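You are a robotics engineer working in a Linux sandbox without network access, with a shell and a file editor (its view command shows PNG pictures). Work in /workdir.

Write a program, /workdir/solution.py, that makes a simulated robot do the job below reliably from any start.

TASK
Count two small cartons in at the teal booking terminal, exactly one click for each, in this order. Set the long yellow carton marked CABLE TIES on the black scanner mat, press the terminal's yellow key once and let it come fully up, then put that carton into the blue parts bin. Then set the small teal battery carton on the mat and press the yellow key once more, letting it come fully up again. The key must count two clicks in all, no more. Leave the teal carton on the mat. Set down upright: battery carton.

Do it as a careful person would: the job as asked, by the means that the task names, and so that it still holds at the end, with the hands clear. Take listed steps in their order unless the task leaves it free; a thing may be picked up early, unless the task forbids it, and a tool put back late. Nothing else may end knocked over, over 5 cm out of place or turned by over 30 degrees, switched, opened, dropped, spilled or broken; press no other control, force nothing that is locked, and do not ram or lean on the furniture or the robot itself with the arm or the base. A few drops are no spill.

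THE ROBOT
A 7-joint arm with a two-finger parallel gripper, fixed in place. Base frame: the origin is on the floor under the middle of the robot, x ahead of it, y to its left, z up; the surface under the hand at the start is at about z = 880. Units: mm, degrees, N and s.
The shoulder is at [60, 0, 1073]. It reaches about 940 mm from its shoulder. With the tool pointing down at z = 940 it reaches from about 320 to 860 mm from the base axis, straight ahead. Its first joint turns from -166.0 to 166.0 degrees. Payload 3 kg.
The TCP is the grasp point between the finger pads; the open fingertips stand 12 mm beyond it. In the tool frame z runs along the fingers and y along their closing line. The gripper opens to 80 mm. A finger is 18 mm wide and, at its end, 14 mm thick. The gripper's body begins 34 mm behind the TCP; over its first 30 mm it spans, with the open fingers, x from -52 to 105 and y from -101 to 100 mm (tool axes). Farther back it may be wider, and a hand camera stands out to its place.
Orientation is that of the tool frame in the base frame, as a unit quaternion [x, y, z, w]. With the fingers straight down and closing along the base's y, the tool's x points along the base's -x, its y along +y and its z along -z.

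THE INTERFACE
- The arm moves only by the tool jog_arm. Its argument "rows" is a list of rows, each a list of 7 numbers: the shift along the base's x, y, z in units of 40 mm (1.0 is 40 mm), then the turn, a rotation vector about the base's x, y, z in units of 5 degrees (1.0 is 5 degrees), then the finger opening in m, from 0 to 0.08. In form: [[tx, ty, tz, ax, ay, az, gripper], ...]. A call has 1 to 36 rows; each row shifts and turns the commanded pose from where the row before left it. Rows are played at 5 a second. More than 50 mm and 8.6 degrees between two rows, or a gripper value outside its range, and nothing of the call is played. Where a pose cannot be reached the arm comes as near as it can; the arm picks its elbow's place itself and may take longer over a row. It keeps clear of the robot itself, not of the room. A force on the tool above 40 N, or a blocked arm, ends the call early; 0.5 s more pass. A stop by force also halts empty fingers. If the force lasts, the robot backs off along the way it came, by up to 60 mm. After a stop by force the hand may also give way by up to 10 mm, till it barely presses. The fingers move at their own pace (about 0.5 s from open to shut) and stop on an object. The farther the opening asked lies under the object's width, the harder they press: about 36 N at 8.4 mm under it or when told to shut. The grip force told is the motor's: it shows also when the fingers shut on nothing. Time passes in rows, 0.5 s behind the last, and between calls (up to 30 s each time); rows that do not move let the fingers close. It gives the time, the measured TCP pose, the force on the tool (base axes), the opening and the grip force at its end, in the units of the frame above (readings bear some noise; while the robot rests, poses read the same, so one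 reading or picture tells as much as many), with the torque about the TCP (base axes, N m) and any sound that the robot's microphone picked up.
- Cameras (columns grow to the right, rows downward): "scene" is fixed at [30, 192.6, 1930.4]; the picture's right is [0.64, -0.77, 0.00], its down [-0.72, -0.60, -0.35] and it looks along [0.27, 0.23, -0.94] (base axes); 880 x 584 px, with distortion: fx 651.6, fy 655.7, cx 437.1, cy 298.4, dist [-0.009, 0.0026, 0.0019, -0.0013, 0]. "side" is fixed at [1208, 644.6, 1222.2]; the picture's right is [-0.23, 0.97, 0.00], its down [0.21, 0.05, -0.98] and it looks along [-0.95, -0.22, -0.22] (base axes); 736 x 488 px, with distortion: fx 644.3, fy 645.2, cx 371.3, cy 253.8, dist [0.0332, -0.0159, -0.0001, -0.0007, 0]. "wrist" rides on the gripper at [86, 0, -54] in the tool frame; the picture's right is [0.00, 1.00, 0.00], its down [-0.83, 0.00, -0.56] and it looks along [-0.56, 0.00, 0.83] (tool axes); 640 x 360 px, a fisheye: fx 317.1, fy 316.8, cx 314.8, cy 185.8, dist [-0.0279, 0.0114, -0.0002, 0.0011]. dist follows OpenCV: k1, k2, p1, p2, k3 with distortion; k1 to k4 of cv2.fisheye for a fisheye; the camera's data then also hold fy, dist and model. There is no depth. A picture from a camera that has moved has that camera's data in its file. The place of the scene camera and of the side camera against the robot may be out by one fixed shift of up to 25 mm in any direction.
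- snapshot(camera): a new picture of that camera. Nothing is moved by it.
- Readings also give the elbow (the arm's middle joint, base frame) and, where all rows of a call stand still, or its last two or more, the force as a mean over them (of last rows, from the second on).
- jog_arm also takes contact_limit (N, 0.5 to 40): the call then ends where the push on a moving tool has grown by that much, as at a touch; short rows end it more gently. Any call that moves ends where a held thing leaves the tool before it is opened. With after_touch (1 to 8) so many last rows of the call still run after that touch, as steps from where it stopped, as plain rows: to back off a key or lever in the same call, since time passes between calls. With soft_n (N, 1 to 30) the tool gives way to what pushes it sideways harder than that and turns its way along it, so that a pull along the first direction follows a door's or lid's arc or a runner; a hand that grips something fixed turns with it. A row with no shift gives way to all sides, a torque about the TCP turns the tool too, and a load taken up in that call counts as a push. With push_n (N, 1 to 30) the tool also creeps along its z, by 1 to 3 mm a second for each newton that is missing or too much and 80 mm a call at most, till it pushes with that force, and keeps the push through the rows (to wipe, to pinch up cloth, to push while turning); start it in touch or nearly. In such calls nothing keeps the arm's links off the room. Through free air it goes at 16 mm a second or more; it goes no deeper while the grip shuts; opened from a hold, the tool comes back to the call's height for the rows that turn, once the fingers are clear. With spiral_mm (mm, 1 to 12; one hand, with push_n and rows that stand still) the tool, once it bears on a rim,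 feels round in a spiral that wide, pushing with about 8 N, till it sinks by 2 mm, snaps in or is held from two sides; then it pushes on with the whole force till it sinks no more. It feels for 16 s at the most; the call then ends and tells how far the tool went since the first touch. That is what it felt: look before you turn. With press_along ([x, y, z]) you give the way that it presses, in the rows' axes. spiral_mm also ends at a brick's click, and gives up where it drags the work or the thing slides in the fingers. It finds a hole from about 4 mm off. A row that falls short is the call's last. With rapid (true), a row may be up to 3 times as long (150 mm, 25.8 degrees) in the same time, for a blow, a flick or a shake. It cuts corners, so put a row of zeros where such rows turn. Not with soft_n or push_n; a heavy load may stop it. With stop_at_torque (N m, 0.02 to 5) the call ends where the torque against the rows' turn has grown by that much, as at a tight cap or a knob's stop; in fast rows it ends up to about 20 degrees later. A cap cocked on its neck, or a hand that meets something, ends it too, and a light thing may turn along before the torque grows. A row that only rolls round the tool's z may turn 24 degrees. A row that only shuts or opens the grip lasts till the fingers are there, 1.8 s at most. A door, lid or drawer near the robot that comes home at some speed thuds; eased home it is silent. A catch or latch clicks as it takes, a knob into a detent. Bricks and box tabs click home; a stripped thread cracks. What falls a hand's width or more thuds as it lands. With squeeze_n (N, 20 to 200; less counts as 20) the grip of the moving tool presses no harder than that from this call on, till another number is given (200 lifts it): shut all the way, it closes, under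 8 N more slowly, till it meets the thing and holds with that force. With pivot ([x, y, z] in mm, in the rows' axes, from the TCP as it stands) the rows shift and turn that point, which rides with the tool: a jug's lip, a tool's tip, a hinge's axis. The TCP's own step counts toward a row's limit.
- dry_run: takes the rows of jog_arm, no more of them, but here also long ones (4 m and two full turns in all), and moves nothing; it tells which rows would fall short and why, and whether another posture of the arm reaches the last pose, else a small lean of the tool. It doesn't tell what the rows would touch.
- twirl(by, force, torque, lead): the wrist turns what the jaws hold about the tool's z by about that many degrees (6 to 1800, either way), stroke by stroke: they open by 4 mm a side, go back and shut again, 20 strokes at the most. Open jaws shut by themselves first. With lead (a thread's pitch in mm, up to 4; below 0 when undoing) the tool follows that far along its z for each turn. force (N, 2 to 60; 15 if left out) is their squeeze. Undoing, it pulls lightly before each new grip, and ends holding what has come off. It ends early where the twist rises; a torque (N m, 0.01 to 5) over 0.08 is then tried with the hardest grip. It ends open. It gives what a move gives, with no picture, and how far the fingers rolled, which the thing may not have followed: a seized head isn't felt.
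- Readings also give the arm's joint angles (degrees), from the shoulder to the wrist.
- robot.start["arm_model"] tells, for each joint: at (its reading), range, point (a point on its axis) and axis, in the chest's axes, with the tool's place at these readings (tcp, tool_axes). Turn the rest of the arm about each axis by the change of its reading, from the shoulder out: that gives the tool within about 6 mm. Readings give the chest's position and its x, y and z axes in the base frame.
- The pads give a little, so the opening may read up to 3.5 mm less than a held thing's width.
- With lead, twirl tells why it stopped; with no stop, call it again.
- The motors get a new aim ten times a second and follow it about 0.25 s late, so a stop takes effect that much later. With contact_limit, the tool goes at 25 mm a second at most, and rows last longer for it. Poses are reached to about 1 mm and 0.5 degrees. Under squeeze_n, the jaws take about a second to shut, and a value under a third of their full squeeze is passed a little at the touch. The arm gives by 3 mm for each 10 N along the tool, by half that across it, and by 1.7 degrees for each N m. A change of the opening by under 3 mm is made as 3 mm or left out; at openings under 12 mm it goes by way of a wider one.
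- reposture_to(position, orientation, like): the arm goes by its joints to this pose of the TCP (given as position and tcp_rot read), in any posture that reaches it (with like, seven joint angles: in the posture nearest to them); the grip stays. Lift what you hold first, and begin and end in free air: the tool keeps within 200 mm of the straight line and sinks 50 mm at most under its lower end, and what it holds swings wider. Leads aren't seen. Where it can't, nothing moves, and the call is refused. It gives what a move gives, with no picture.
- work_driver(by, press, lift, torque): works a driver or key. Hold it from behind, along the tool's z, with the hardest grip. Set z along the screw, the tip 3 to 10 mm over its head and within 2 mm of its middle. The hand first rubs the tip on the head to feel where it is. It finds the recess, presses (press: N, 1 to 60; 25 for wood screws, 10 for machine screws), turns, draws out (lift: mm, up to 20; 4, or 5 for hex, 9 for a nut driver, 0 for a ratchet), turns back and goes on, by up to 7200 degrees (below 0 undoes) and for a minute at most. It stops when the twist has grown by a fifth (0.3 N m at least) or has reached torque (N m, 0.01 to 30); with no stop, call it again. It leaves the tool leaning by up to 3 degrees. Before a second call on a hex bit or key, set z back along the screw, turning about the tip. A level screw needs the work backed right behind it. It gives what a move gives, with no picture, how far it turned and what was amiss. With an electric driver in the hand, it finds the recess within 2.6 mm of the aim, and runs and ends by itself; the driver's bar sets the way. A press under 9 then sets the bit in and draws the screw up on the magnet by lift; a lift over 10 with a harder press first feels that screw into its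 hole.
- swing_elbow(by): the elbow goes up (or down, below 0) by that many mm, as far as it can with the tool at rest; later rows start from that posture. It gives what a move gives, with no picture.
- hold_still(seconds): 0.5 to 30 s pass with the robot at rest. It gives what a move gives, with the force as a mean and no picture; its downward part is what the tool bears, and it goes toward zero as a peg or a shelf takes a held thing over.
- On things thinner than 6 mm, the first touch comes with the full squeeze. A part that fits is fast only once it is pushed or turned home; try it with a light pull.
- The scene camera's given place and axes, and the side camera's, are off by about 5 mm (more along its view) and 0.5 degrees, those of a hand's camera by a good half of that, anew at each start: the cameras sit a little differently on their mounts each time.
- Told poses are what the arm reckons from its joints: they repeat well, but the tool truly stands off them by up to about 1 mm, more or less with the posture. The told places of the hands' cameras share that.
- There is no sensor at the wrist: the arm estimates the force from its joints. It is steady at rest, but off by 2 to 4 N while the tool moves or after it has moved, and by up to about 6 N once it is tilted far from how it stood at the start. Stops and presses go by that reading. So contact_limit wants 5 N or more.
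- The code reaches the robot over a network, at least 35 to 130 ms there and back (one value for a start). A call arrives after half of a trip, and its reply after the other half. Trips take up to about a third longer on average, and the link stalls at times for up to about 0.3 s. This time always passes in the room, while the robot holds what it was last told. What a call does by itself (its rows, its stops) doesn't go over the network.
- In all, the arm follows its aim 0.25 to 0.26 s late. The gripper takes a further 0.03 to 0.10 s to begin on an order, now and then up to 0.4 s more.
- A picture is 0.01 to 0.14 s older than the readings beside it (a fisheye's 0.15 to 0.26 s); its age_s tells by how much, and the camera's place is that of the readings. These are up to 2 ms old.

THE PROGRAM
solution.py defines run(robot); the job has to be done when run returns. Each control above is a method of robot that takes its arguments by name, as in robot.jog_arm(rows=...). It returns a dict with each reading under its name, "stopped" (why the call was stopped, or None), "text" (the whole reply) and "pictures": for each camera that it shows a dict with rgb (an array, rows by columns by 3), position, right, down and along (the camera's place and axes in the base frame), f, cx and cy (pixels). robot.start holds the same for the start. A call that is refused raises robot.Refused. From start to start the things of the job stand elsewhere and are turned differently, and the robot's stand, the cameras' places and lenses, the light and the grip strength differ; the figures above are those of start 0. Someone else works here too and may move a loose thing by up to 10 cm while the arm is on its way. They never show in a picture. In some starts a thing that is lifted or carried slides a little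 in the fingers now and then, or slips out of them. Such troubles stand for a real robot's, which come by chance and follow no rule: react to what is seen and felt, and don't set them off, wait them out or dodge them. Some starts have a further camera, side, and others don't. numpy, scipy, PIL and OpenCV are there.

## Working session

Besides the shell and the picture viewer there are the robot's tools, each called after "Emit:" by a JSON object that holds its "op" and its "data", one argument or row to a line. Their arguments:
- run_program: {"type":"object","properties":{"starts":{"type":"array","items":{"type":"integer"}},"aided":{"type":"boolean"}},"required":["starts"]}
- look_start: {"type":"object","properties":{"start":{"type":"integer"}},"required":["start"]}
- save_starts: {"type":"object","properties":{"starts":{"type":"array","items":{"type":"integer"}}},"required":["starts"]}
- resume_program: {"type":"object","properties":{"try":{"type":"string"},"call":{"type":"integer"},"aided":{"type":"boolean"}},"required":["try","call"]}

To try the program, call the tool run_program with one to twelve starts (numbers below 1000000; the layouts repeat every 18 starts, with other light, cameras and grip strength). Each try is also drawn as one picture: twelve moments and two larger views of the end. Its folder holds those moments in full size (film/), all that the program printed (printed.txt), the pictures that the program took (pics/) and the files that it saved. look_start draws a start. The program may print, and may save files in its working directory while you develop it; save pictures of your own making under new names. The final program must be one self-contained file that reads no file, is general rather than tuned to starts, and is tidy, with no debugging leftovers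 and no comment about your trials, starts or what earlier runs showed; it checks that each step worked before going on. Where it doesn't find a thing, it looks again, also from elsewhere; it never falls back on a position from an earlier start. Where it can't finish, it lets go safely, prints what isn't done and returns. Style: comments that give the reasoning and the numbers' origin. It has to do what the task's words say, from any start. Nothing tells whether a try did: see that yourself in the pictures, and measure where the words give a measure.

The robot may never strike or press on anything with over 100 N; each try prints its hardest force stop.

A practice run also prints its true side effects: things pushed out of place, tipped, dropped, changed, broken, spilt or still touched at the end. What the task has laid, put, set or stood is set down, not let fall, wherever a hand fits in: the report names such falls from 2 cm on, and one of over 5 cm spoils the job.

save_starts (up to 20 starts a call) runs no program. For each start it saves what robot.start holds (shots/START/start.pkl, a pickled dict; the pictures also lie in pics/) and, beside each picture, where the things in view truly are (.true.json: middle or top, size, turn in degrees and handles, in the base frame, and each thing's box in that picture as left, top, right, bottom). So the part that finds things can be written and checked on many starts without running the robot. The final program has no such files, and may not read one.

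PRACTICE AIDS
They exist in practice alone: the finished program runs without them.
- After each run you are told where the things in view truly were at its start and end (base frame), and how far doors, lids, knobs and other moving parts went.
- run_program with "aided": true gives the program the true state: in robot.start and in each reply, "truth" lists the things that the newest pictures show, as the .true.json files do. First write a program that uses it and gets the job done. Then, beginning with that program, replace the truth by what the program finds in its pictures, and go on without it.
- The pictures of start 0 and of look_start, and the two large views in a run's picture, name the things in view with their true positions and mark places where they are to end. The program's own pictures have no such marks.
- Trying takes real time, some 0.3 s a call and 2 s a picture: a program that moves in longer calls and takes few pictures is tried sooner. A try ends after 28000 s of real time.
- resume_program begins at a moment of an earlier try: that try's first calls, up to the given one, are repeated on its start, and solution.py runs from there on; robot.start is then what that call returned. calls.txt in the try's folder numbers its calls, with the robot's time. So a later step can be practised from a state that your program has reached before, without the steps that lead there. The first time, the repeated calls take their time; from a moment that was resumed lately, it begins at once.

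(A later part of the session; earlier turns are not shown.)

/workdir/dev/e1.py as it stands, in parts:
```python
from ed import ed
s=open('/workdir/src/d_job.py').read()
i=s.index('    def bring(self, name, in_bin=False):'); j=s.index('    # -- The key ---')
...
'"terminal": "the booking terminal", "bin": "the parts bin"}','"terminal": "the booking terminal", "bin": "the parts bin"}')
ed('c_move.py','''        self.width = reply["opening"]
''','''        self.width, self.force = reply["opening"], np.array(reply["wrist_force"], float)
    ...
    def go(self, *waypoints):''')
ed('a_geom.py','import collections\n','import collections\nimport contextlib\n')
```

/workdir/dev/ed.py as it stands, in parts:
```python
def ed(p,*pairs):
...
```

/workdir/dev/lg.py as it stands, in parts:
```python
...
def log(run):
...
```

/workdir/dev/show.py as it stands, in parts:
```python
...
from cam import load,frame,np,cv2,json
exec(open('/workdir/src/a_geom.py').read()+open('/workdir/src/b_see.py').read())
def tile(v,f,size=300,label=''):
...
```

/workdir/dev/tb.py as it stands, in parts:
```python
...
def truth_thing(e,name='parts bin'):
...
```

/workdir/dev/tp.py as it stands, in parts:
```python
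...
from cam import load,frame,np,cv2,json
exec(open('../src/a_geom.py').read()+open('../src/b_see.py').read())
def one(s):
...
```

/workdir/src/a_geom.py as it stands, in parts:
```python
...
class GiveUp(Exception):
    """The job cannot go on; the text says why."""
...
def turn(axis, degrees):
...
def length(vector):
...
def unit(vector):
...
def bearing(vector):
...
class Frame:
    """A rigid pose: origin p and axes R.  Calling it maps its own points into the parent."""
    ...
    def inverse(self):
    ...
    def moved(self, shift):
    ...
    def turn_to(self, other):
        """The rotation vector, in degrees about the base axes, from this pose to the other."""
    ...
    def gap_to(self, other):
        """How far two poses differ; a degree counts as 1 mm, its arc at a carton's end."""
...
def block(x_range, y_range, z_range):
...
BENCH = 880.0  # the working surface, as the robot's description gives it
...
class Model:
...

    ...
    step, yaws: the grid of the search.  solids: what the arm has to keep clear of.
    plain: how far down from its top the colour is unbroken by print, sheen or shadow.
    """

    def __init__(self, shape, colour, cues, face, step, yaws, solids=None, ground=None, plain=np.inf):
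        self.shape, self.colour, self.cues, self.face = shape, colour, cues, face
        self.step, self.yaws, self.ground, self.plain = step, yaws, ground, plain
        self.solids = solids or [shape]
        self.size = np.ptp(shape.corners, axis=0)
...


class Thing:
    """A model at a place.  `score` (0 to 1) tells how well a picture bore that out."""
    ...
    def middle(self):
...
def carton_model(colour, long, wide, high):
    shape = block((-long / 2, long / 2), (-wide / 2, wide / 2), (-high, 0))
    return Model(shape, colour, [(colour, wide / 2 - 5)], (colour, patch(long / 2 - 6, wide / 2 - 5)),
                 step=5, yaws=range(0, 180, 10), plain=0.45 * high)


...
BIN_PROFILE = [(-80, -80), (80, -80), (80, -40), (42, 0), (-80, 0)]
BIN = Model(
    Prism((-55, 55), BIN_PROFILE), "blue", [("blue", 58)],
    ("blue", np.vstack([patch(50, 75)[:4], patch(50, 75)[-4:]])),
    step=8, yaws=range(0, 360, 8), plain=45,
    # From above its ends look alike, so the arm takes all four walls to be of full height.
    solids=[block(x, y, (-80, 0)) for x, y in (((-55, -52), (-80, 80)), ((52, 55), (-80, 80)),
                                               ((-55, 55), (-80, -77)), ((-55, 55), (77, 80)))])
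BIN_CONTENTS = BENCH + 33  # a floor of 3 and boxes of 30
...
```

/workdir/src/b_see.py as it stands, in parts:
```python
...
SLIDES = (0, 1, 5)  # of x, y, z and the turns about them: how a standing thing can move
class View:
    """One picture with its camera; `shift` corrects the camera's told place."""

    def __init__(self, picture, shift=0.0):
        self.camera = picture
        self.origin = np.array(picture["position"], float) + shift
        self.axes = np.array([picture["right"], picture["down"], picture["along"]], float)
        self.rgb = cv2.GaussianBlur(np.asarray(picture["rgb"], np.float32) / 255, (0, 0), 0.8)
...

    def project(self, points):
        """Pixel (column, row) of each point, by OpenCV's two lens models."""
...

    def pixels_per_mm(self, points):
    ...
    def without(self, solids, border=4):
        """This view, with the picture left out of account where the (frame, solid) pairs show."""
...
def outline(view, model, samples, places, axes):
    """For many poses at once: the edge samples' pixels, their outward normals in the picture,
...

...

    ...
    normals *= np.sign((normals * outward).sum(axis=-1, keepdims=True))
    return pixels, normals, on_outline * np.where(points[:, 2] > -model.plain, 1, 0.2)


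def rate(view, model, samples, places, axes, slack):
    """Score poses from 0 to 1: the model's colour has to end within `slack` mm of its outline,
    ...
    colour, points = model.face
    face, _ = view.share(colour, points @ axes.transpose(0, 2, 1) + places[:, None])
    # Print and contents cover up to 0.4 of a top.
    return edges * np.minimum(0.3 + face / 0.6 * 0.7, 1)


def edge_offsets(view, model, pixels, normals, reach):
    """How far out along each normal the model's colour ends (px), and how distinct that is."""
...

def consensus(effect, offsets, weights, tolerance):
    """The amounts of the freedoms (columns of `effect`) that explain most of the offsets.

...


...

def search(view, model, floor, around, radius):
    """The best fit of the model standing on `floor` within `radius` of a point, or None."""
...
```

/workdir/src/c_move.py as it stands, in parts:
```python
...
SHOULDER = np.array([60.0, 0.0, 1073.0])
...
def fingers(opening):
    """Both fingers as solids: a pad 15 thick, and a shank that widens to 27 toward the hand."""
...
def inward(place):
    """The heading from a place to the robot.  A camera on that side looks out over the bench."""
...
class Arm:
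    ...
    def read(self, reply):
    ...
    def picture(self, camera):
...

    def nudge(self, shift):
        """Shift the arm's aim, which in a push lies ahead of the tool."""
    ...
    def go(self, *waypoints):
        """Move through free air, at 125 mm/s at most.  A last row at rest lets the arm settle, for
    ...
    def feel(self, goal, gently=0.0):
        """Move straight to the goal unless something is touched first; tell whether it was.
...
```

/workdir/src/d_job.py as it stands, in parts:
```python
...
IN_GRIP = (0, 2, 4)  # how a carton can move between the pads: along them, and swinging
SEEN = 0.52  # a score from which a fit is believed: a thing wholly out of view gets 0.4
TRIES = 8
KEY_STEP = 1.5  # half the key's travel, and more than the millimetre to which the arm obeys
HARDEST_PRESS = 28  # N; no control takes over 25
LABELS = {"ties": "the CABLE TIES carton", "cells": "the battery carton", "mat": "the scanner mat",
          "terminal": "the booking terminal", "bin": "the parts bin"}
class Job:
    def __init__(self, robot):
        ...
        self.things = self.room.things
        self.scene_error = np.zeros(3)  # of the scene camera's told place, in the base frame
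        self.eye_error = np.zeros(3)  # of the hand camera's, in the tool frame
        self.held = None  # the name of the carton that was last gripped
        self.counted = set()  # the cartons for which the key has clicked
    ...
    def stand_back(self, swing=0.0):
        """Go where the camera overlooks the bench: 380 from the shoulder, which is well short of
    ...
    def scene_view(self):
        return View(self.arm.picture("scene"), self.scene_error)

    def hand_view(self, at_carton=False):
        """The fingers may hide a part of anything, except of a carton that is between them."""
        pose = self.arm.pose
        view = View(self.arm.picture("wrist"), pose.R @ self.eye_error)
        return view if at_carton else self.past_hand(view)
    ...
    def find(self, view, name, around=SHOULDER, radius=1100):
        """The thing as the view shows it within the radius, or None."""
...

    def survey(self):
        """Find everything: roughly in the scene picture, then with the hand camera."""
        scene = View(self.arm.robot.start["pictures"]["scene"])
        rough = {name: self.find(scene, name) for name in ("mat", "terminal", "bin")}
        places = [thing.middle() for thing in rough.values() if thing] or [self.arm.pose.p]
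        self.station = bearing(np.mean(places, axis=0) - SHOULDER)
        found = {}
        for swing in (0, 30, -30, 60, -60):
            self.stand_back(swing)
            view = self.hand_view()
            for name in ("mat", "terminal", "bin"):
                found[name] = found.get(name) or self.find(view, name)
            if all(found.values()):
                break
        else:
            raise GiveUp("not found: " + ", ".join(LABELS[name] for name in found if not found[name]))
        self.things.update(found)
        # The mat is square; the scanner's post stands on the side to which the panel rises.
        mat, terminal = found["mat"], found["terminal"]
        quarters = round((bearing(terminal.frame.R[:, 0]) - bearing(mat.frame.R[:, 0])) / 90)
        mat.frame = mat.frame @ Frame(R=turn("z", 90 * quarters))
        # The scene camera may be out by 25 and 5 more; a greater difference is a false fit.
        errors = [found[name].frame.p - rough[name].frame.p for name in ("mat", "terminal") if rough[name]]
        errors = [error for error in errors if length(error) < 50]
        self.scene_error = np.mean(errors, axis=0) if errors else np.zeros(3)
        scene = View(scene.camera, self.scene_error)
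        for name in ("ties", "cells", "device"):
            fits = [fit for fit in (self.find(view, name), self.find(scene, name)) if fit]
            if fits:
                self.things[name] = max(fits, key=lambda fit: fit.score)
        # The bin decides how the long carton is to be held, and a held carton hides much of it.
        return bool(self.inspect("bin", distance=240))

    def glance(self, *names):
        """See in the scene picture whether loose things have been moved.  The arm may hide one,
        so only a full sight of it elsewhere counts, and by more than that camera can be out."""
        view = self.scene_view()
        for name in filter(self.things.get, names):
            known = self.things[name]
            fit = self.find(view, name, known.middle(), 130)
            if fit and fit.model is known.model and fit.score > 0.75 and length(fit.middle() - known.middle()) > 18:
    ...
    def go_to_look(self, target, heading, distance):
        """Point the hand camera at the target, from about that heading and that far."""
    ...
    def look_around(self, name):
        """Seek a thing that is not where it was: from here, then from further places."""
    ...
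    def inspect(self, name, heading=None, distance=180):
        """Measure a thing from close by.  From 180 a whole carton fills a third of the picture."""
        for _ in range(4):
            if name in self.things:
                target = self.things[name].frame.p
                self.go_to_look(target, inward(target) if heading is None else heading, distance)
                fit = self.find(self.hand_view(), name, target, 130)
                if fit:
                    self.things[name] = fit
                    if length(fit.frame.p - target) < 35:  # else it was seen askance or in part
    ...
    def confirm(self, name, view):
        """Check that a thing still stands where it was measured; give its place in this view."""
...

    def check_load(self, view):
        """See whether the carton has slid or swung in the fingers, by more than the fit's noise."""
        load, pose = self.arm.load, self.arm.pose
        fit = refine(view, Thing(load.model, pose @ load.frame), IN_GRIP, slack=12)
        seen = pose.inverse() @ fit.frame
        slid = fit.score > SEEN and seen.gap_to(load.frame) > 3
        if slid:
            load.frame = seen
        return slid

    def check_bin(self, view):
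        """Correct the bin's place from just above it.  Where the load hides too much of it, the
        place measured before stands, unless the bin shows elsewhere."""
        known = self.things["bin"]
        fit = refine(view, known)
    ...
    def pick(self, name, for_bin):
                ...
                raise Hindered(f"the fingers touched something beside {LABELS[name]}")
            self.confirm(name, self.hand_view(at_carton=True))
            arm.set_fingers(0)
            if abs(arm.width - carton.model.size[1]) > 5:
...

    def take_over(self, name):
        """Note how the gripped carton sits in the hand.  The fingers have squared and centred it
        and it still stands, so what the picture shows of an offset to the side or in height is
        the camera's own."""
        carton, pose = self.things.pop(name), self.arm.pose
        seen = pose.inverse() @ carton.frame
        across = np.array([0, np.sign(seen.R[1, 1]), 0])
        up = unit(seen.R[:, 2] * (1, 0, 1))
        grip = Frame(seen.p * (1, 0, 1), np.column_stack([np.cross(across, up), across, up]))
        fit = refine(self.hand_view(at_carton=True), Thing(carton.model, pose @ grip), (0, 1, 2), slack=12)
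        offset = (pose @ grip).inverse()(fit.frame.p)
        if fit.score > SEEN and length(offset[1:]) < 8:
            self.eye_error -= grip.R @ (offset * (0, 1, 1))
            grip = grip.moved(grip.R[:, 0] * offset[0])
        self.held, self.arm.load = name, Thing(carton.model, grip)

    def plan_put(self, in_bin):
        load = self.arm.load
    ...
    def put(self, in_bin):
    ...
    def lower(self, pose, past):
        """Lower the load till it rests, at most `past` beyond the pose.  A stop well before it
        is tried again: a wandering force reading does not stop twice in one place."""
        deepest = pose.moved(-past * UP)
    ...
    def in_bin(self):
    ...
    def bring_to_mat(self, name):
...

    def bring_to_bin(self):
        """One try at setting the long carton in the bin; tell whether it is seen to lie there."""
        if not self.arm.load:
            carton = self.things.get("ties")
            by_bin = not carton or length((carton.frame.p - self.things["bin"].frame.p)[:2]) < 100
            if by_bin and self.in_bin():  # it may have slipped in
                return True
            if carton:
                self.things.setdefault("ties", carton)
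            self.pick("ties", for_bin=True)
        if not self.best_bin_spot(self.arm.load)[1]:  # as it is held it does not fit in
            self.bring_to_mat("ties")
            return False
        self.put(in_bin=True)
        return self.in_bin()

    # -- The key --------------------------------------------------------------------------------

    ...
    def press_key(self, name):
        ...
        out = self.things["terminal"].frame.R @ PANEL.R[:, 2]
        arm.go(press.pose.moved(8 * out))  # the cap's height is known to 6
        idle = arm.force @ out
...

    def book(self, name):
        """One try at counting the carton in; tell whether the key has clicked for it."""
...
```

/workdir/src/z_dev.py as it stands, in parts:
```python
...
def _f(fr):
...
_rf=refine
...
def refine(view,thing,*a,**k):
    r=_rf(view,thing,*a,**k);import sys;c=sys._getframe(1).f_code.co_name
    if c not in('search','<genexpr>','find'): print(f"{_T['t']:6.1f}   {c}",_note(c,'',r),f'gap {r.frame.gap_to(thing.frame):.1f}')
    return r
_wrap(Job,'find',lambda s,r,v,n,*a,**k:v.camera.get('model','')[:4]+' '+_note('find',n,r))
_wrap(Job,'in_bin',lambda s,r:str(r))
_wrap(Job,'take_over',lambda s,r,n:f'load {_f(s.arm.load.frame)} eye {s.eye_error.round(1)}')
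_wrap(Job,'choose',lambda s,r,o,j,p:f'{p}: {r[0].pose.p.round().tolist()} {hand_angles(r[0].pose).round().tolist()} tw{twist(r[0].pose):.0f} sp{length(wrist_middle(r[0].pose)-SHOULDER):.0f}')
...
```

View /workdir/v/a.png

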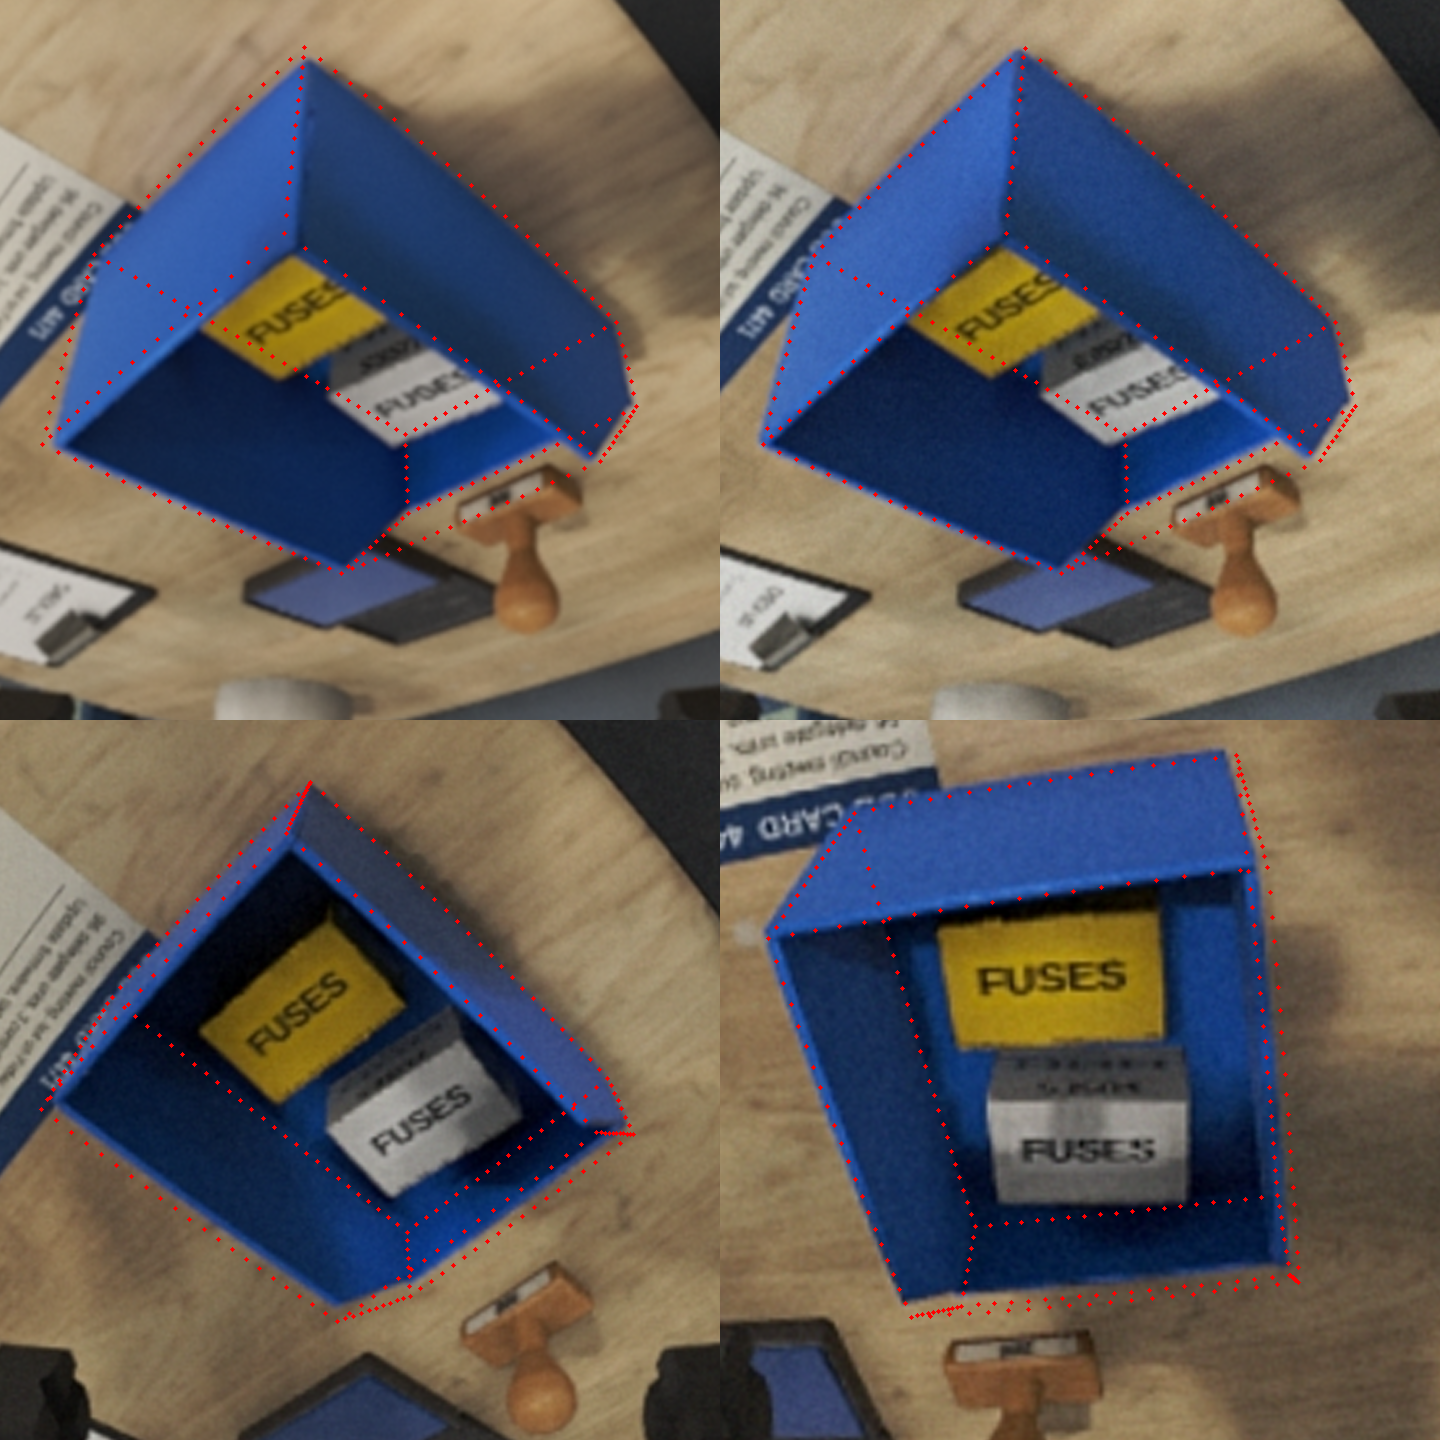

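```bash
cd /workdir/dev; cat > e2.py <<'EOF'
from ed import ed
ed('a_geom.py',
'''    plain: how far down from its top the colour is unbroken by print, sheen or shadow.
    """

    def __init__(self, shape, colour, cues, face, step, yaws, solids=None, ground=None, plain=np.inf):
        self.shape, self.colour, self.cues, self.face = shape, colour, cues, face
        self.step, self.yaws, self.ground, self.plain = step, yaws, ground, plain
''','''    trust: for points on the shape's edges, how surely the colour ends there (0 to 1).
    """

    def __init__(self, shape, colour, cues, face, step, yaws, solids=None, ground=None,
                 trust=lambda points: 1.0):
        self.shape, self.colour, self.cues, self.face = shape, colour, cues, face
        self.step, self.yaws, self.ground, self.trust = step, yaws, ground, trust
''',
'''    shape = block((-long / 2, long / 2), (-wide / 2, wide / 2), (-high, 0))
''','''    """The lower half of a carton bears labels and lies in shadow, so its edges count for less."""
    shape = block((-long / 2, long / 2), (-wide / 2, wide / 2), (-high, 0))
''',
'''step=5, yaws=range(0, 180, 10), plain=0.45 * high)''','''step=5, yaws=range(0, 180, 10),
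                 trust=lambda points: np.where(points[:, 2] > -0.45 * high, 1, 0.2))''',
'''    step=8, yaws=range(0, 360, 8), plain=45,
''','''    step=8, yaws=range(0, 360, 8),
    # The bin is open: no edge runs across it where the slope begins.
    trust=lambda points: 1.0 - np.isclose(points[:, 1:], BIN_PROFILE[3]).all(axis=1),
''')
s=open('/workdir/src/b_see.py').read()
i=s.index('def consensus('); j=s.index('def search(')
s=s[:i]+'''def nudge(amounts, freedoms):
    """A small motion, by so many mm and degrees in each of the freedoms."""
    motion = np.zeros(6)
    motion[list(freedoms)] = amounts
    return Frame(motion[:3], Rotation.from_rotvec(motion[3:], degrees=True).as_matrix())


class Misfit:
    """For points on a thing's outline: how far outside them the edge in the picture lies, in mm
    and within `slack`, and how much each counts."""

    def __init__(self, view, thing, slack):
        model, frame = thing.model, thing.frame
        pixels, normals, weights = (
            part[0] for part in outline(view, model, model.dense, frame.p[None], frame.R[None]))
        self.view, self.points = view, frame(model.dense[0])[weights > 0]
        self.pixels, normals, weights = (part[weights > 0] for part in (pixels, normals, weights))
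        # The near end of a held carton shows several times as large as the far end.
        self.scale = view.pixels_per_mm(thing.middle())
        nearness = view.pixels_per_mm(self.points)[:, None] / self.scale
        offsets, distinct = edge_offsets(view, model, self.pixels, normals * nearness,
                                         max(slack * self.scale, 3))
        self.offsets, self.weights = offsets / self.scale, weights * (distinct > 0.3)
        self.outward = normals / nearness / self.scale

    def effect(self, frame, freedoms):
        """How far out the points would go if they moved with the frame by 1 in each freedom."""
        local = frame.inverse()(self.points)
        shifts = [self.view.project((frame @ nudge(one, freedoms))(local)) - self.pixels
                  for one in np.eye(len(freedoms))]
        return (np.array(shifts) * self.outward).sum(axis=-1).T


DAMPING = 0.03  # holds still a freedom about which the pictures say nothing


def reweighted(effect, offsets, weights, tolerance, amounts):
    """Improve the amounts of the freedoms (columns of `effect`) that explain the offsets, with
    little regard to those that stay more than the tolerance off."""
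    for _ in range(4):
        weighted = effect.T * weights / (1 + ((offsets - effect @ amounts) / tolerance) ** 2) ** 2
        amounts = np.linalg.solve(weighted @ effect + DAMPING * np.eye(len(amounts)), weighted @ offsets)
    return amounts


def consensus(effect, offsets, weights, tolerance):
    """The amounts that explain most of the offsets.  Edges of print and of neighbouring things
    may mislead the first guess, so guesses from a few samples each compete first."""
    count, freedoms = effect.shape
    if weights.sum() < 1:
        return np.zeros(freedoms)
    drawn = np.random.default_rng(0).choice(count, (120, freedoms + 1), p=weights / weights.sum())
    rows = effect[drawn].transpose(0, 2, 1)
    guesses = np.linalg.solve(rows @ effect[drawn] + DAMPING * np.eye(freedoms),
                              rows @ offsets[drawn][..., None])[..., 0]
    support = 1 / (1 + ((offsets - guesses @ effect.T) / tolerance) ** 2) @ weights
    best = guesses[np.argmax(support - 0.01 * (guesses ** 2).sum(axis=1))]
    return reweighted(effect, offsets, weights, tolerance, best)


def refine(view, thing, freedoms=SLIDES, slack=None):
    """Move the thing, in its own axes and the given freedoms, till its outline lies on the edges."""
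    model, frame = thing.model, thing.frame
    for share in (1, 1, 0.5, 0.3):
        misfit = Misfit(view, Thing(model, frame), share * (slack or 1.6 * model.step))
        tolerance = max(1, 1.5 / misfit.scale)  # the models hold to 1 mm, an edge's place to 1.5 px
        frame = frame @ nudge(consensus(misfit.effect(frame, freedoms), misfit.offsets,
                                        misfit.weights, tolerance), freedoms)
    score = rate(view, model, model.dense, frame.p[None], frame.R[None], 2.0)[0]
    return Thing(model, frame, score)


def calibrate(sightings, things):
    """How the hand camera truly sits, as a motion of its told place in the tool frame.

    `sightings` are (tool pose, view) from different sides.  A camera that is off its told place
    sees the same fixed things at different places, so its error and their places can be solved
    for together.  The things are moved to those places.
    """
    mount = Frame()
    for slack in (14, 14, 8, 5, 4):  # the camera is out by some 5, which may show double
        effects, misfits = [], []
        for (pose, view), (number, thing) in itertools.product(sightings, enumerate(things)):
            misfit = Misfit(view.moved(pose @ mount @ pose.inverse()), thing, slack)
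            effect = np.zeros((len(misfit.points), 6 + 3 * len(things)))
            effect[:, :6] = -misfit.effect(pose @ mount, range(6))
            effect[:, 6 + 3 * number:9 + 3 * number] = misfit.effect(thing.frame, SLIDES)
            effects.append(effect)
            misfits.append(misfit)
        amounts = reweighted(np.vstack(effects), np.concatenate([misfit.offsets for misfit in misfits]),
                             np.concatenate([misfit.weights for misfit in misfits]), slack / 2.5,
                             np.zeros(6 + 3 * len(things)))
        mount = mount @ nudge(amounts[:6], range(6))
        for thing, slides in zip(things, amounts[6:].reshape(-1, 3)):
            thing.frame = thing.frame @ nudge(slides, SLIDES)
    return mount


'''+s[j:]
open('/workdir/src/b_see.py','w').write(s)
ed('b_see.py',
'''    """One picture with its camera; `shift` corrects the camera's told place."""

    def __init__(self, picture, shift=0.0):
        self.camera = picture
        self.origin = np.array(picture["position"], float) + shift
''','''    """One picture with its camera."""

    def __init__(self, picture):
        self.camera = picture
        self.origin = np.array(picture["position"], float)
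''',
'''    def project(self, points):''','''    def moved(self, motion):
        """This view, with the camera's told place corrected by a motion in the base frame."""
        view = copy.copy(self)
        view.origin, view.axes = motion(self.origin), self.axes @ motion.R.T
        return view

    def project(self, points):''',
'''on_outline * np.where(points[:, 2] > -model.plain, 1, 0.2)''','''on_outline * model.trust(points)''',
'''    face, _ = view.share(colour, points @ axes.transpose(0, 2, 1) + places[:, None])
    # Print and contents cover up to 0.4 of a top.
    return edges * np.minimum(0.3 + face / 0.6 * 0.7, 1)''','''    face, in_view = view.share(colour, points @ axes.transpose(0, 2, 1) + places[:, None])
    # Print and contents cover up to 0.4 of a top; a mere glimpse of it tells nothing.
    return edges * np.where(in_view < 0.25, 1, np.minimum(0.3 + face / 0.6 * 0.7, 1))''')
s=open('/workdir/src/d_job.py').read()
i=s.index('    def survey(self):'); j=s.index('    def glance(self')
s=s[:i]+'''    def survey(self):
        """Find everything, and the errors of both cameras by what is fixed: mat and terminal."""
        scene = View(self.arm.picture("scene"))
        rough = {name: self.find(scene, name) for name in ("mat", "terminal")}
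        places = [thing.middle() for thing in rough.values() if thing] or [self.arm.pose.p]
        self.station = bearing(np.mean(places, axis=0) - SHOULDER)
        self.mount, found, sightings = Frame(), {}, []
        for swing in (0, 30, -30, 60, -60):
            self.stand_back(swing)
            sightings.append((self.arm.pose, self.hand_view()))
            found = {name: found.get(name) or self.find(sightings[-1][1], name) for name in rough}
            if all(found.values()):
                break
        else:
            raise GiveUp("not found: " + ", ".join(LABELS[name] for name in found if not found[name]))
        self.things.update(found)
        # The mat is square; the scanner's post stands on the side to which the panel rises.
        mat, terminal = found["mat"], found["terminal"]
        quarters = round((bearing(terminal.frame.R[:, 0]) - bearing(mat.frame.R[:, 0])) / 90)
        mat.frame = mat.frame @ Frame(R=turn("z", 90 * quarters))
        # Two more sights of the mat, from either side and from as far as shows all of it.
        for swing in (55, -55):
            self.go_to_look(mat.frame((0, -50, 0)), inward(mat.frame.p) + swing, 330)
            sightings.append((self.arm.pose, self.hand_view()))
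        self.mount = calibrate(sightings, [mat, terminal])
        # The scene camera may be out by 25 and 5 more; a greater difference is a false fit.
        errors = [found[name].frame.p - rough[name].frame.p for name in rough if rough[name]]
        errors = [error for error in errors if length(error) < 50]
        self.scene_error = Frame(np.mean(errors, axis=0) if errors else (0, 0, 0))
        views = [view.moved(pose @ self.mount @ pose.inverse()) for pose, view in sightings[-3:]]
        for name in ("bin", "ties", "cells", "device"):
            for view in [scene.moved(self.scene_error)] + views:
                known, fit = self.things.get(name), self.find(view, name)
                if fit and (not known or fit.score > known.score):
                    self.things[name] = fit
                if fit and fit.score > 0.8:
                    break
        if "bin" not in self.things:
            self.look_around("bin")
        return True

'''+s[j:]
i=s.index('    def check_load(self, view):'); j=s.index('    def check_bin(')
s=s[:i]+'''    def check_load(self, view):
        """See how the carton sits in the fingers now; tell whether it has slid or swung by more
        than the fit's noise.  It swings about the pads, so by more than one fit would follow."""
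        load, pose = self.arm.load, self.arm.pose
        fits = [refine(view, Thing(load.model, pose @ Frame(R=turn("y", swing)) @ load.frame), IN_GRIP, 12)
                for swing in (0, 15, -15, 30, -30)]
        fit = max(fits, key=lambda other: other.score + 0.05 * (other is fits[0]))
        seen = pose.inverse() @ fit.frame
        slid = fit.score > SEEN and seen.gap_to(load.frame) > 3
        if slid:
            load.frame = seen
        return slid

'''+s[j:]
i=s.index('    def take_over(self, name):'); j=s.index('    def plan_put(')
s=s[:i]+'''    def take_over(self, name):
        """Note how the gripped carton sits in the hand.  The fingers have squared and centred it
        and it still stands, so only its place along the pads is left for the picture to tell."""
        carton, pose = self.things.pop(name), self.arm.pose
        seen = pose.inverse() @ carton.frame
        across = np.array([0, np.sign(seen.R[1, 1]), 0])
        up = unit(seen.R[:, 2] * (1, 0, 1))
        grip = Frame(seen.p * (1, 0, 1), np.column_stack([np.cross(across, up), across, up]))
        fit = refine(self.hand_view(at_carton=True), Thing(carton.model, pose @ grip), (0,), 12)
        if fit.score > SEEN:
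            grip = pose.inverse() @ fit.frame
        self.held, self.arm.load = name, Thing(carton.model, grip)

'''+s[j:]
i=s.index('    def bring_to_bin(self):'); j=s.index('    # -- The key ---')
s=s[:i]+'''    def bring_to_bin(self):
        """One try at setting the long carton in the bin; tell whether it is seen to lie there.
        Each try begins with an empty hand, for a held carton hides much of the bin."""
        if self.arm.load:
            self.bring_to_mat("ties")
        self.inspect("bin", distance=240)
        carton = self.things.get("ties")
        if not carton or length((carton.frame.p - self.things["bin"].frame.p)[:2]) < 100:
            if self.in_bin():  # it has slipped in
                return True
        self.pick("ties", for_bin=True)
        self.put(in_bin=True)
        return self.in_bin()

'''+s[j:]
i=s.index('        arm.go(press.pose.moved(8 * out))'); j=s.index('    def book(')
s=s[:i]+'''        arm.go(press.pose.moved(5 * out))  # the cap's height is known to better than that
        idle = arm.force @ out
        # The way is twice those 5, the key's 3, and 9 that the arm gives under the hardest push.
        for _ in range(int((2 * 5 + 3 + 9) / KEY_STEP)):
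            clicked = "click" in str(arm.push(-KEY_STEP * out).get("heard"))
            if clicked:
                self.counted.add(name)
                arm.push(-KEY_STEP * out)
            if clicked or arm.force @ out - idle > HARDEST_PRESS:
                break
        arm.go(arm.pose.moved(25 * out), hover)

'''+s[j:]
open('/workdir/src/d_job.py','w').write(s)
ed('d_job.py',
'''KEY_STEP = 1.5  # half the key's travel, and more than the millimetre to which the arm obeys
''','''# The key clicks after 1.8 of its 3 mm.  One step more presses it well down, yet not onto its
# stop, off which it can bounce and count again.
KEY_STEP = 0.6
''',
'''        self.scene_error = np.zeros(3)  # of the scene camera's told place, in the base frame
        self.eye_error = np.zeros(3)  # of the hand camera's, in the tool frame
''','''        self.scene_error = Frame()  # corrects the scene camera's told place, in the base frame
        self.mount = Frame()  # corrects the hand camera's, in the tool frame
''',
'''View(self.arm.picture("scene"), self.scene_error)''','''View(self.arm.picture("scene")).moved(self.scene_error)''',
'''View(self.arm.picture("wrist"), pose.R @ self.eye_error)''','''View(self.arm.picture("wrist")).moved(pose @ self.mount @ pose.inverse())''',
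'''            self.confirm(name, self.hand_view(at_carton=True))
''','',
'''        for _ in range(4):
            before = self.arm.pose.p[2]
            touched = self.arm.feel(deepest, gently=past + 8)
            height = self.arm.pose.p[2]
            if not touched or height < pose.p[2] + 2 or before - height < 2:
                return
''','''        if self.arm.feel(deepest, gently=past + 8) and self.arm.pose.p[2] > pose.p[2] + 2:
            self.arm.feel(deepest, gently=past + 8)
''',
'''A stop well before it
        is tried again: a wandering force reading does not stop twice in one place."""''','''A stop short of it
        is tried once more, for it may have come from the wandering force reading."""''')
ed('c_move.py','def nudge(self, shift):','def push(self, shift):')
ed('z_dev.py',''' eye {s.eye_error.round(1)}')''','''')
_wrap(Job,'survey',lambda s,r:f'mount {_f(s.mount)} mat {_f(s.things["mat"].frame)} term {_f(s.things["terminal"].frame)} scene {s.scene_error.p.round(1)}')''',
"if c not in('search','<genexpr>','find')","if c not in('search','<genexpr>','find','<listcomp>')",
"_wrap(Job,'in_bin'","_wrap(Job,'check_load',lambda s,r,v:f'{r} '+_note('load','',_rf(v,Thing(s.arm.load.model,s.arm.pose@s.arm.load.frame),IN_GRIP,3))+f' as kept {_f(s.arm.pose@s.arm.load.frame)}')\n_wrap(Job,'in_bin'")
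EOF
python3 e2.py; sh build.sh; python3 --version; cat > tb2.py <<'EOF'
from tb import *
import time
for run in ('12:6','12:17','12:7','12:11','10:1'):
    L=log(run)
    for i,e in enumerate(L):
        if not any(f[1][0]=='bin' for f in e['fits']) and not (run=='12:6' and i==2): continue
        if e['cam']!='wrist' or e['width']<70 or not any(t['name']=='parts bin' for t in e['truth']): continue
        t=truth_thing(e);v=View(e['pic']);pose=Frame(e['p'],e['R'])
        v=v.without([(pose@f,s) for f,s in fingers(round(e['width']))]);t0=time.time()
        f=search(v,BIN,BENCH,t.frame.p,130)
        print(run,i,f and (round(f.score,2),t.frame.inverse()(f.frame.p).round(1),t.frame.turn_to(f.frame).round(1)[2]),round(time.time()-t0,1))
EOF
OMP_NUM_THREADS=1 python3 tb2.py
```

```text
Python 3.13.15
12:6 1 (np.float64(0.66), array([-4. , -0.9,  0. ]), np.float64(1.8)) 0.2
12:6 2 (np.float64(0.62), array([1.5, 3.3, 0. ]), np.float64(-0.0)) 0.3
12:6 5 (np.float64(0.61), array([1.4, 2.8, 0. ]), np.float64(-0.0)) 0.3
12:17 1 (np.float64(0.49), array([-38.7, -23.6,   0. ]), np.float64(-88.4)) 0.2
12:17 2 (np.float64(0.92), array([ 0.4, -1.7,  0. ]), np.float64(-0.0)) 0.3
12:17 3 (np.float64(0.68), array([ 0.7, -1.9,  0. ]), np.float64(-0.1)) 0.3
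12:7 0 (np.float64(0.52), array([-2.8, -1.8,  0. ]), np.float64(-1.0)) 0.2
12:7 1 (np.float64(0.71), array([-2.6, -5.8,  0. ]), np.float64(-2.0)) 0.2
12:11 0 (np.float64(0.75), array([ 4.7, -1.5,  0. ]), np.float64(-1.6)) 0.3
12:11 1 (np.float64(0.91), array([ 1.7, -2.2,  0. ]), np.float64(0.5)) 0.2
12:11 2 (np.float64(0.74), array([ 1.8, -6.5,  0. ]), np.float64(0.3)) 0.2
10:1 0 (np.float64(0.71), array([-3.2, -2.3,  0. ]), np.float64(-0.5)) 0.3
```

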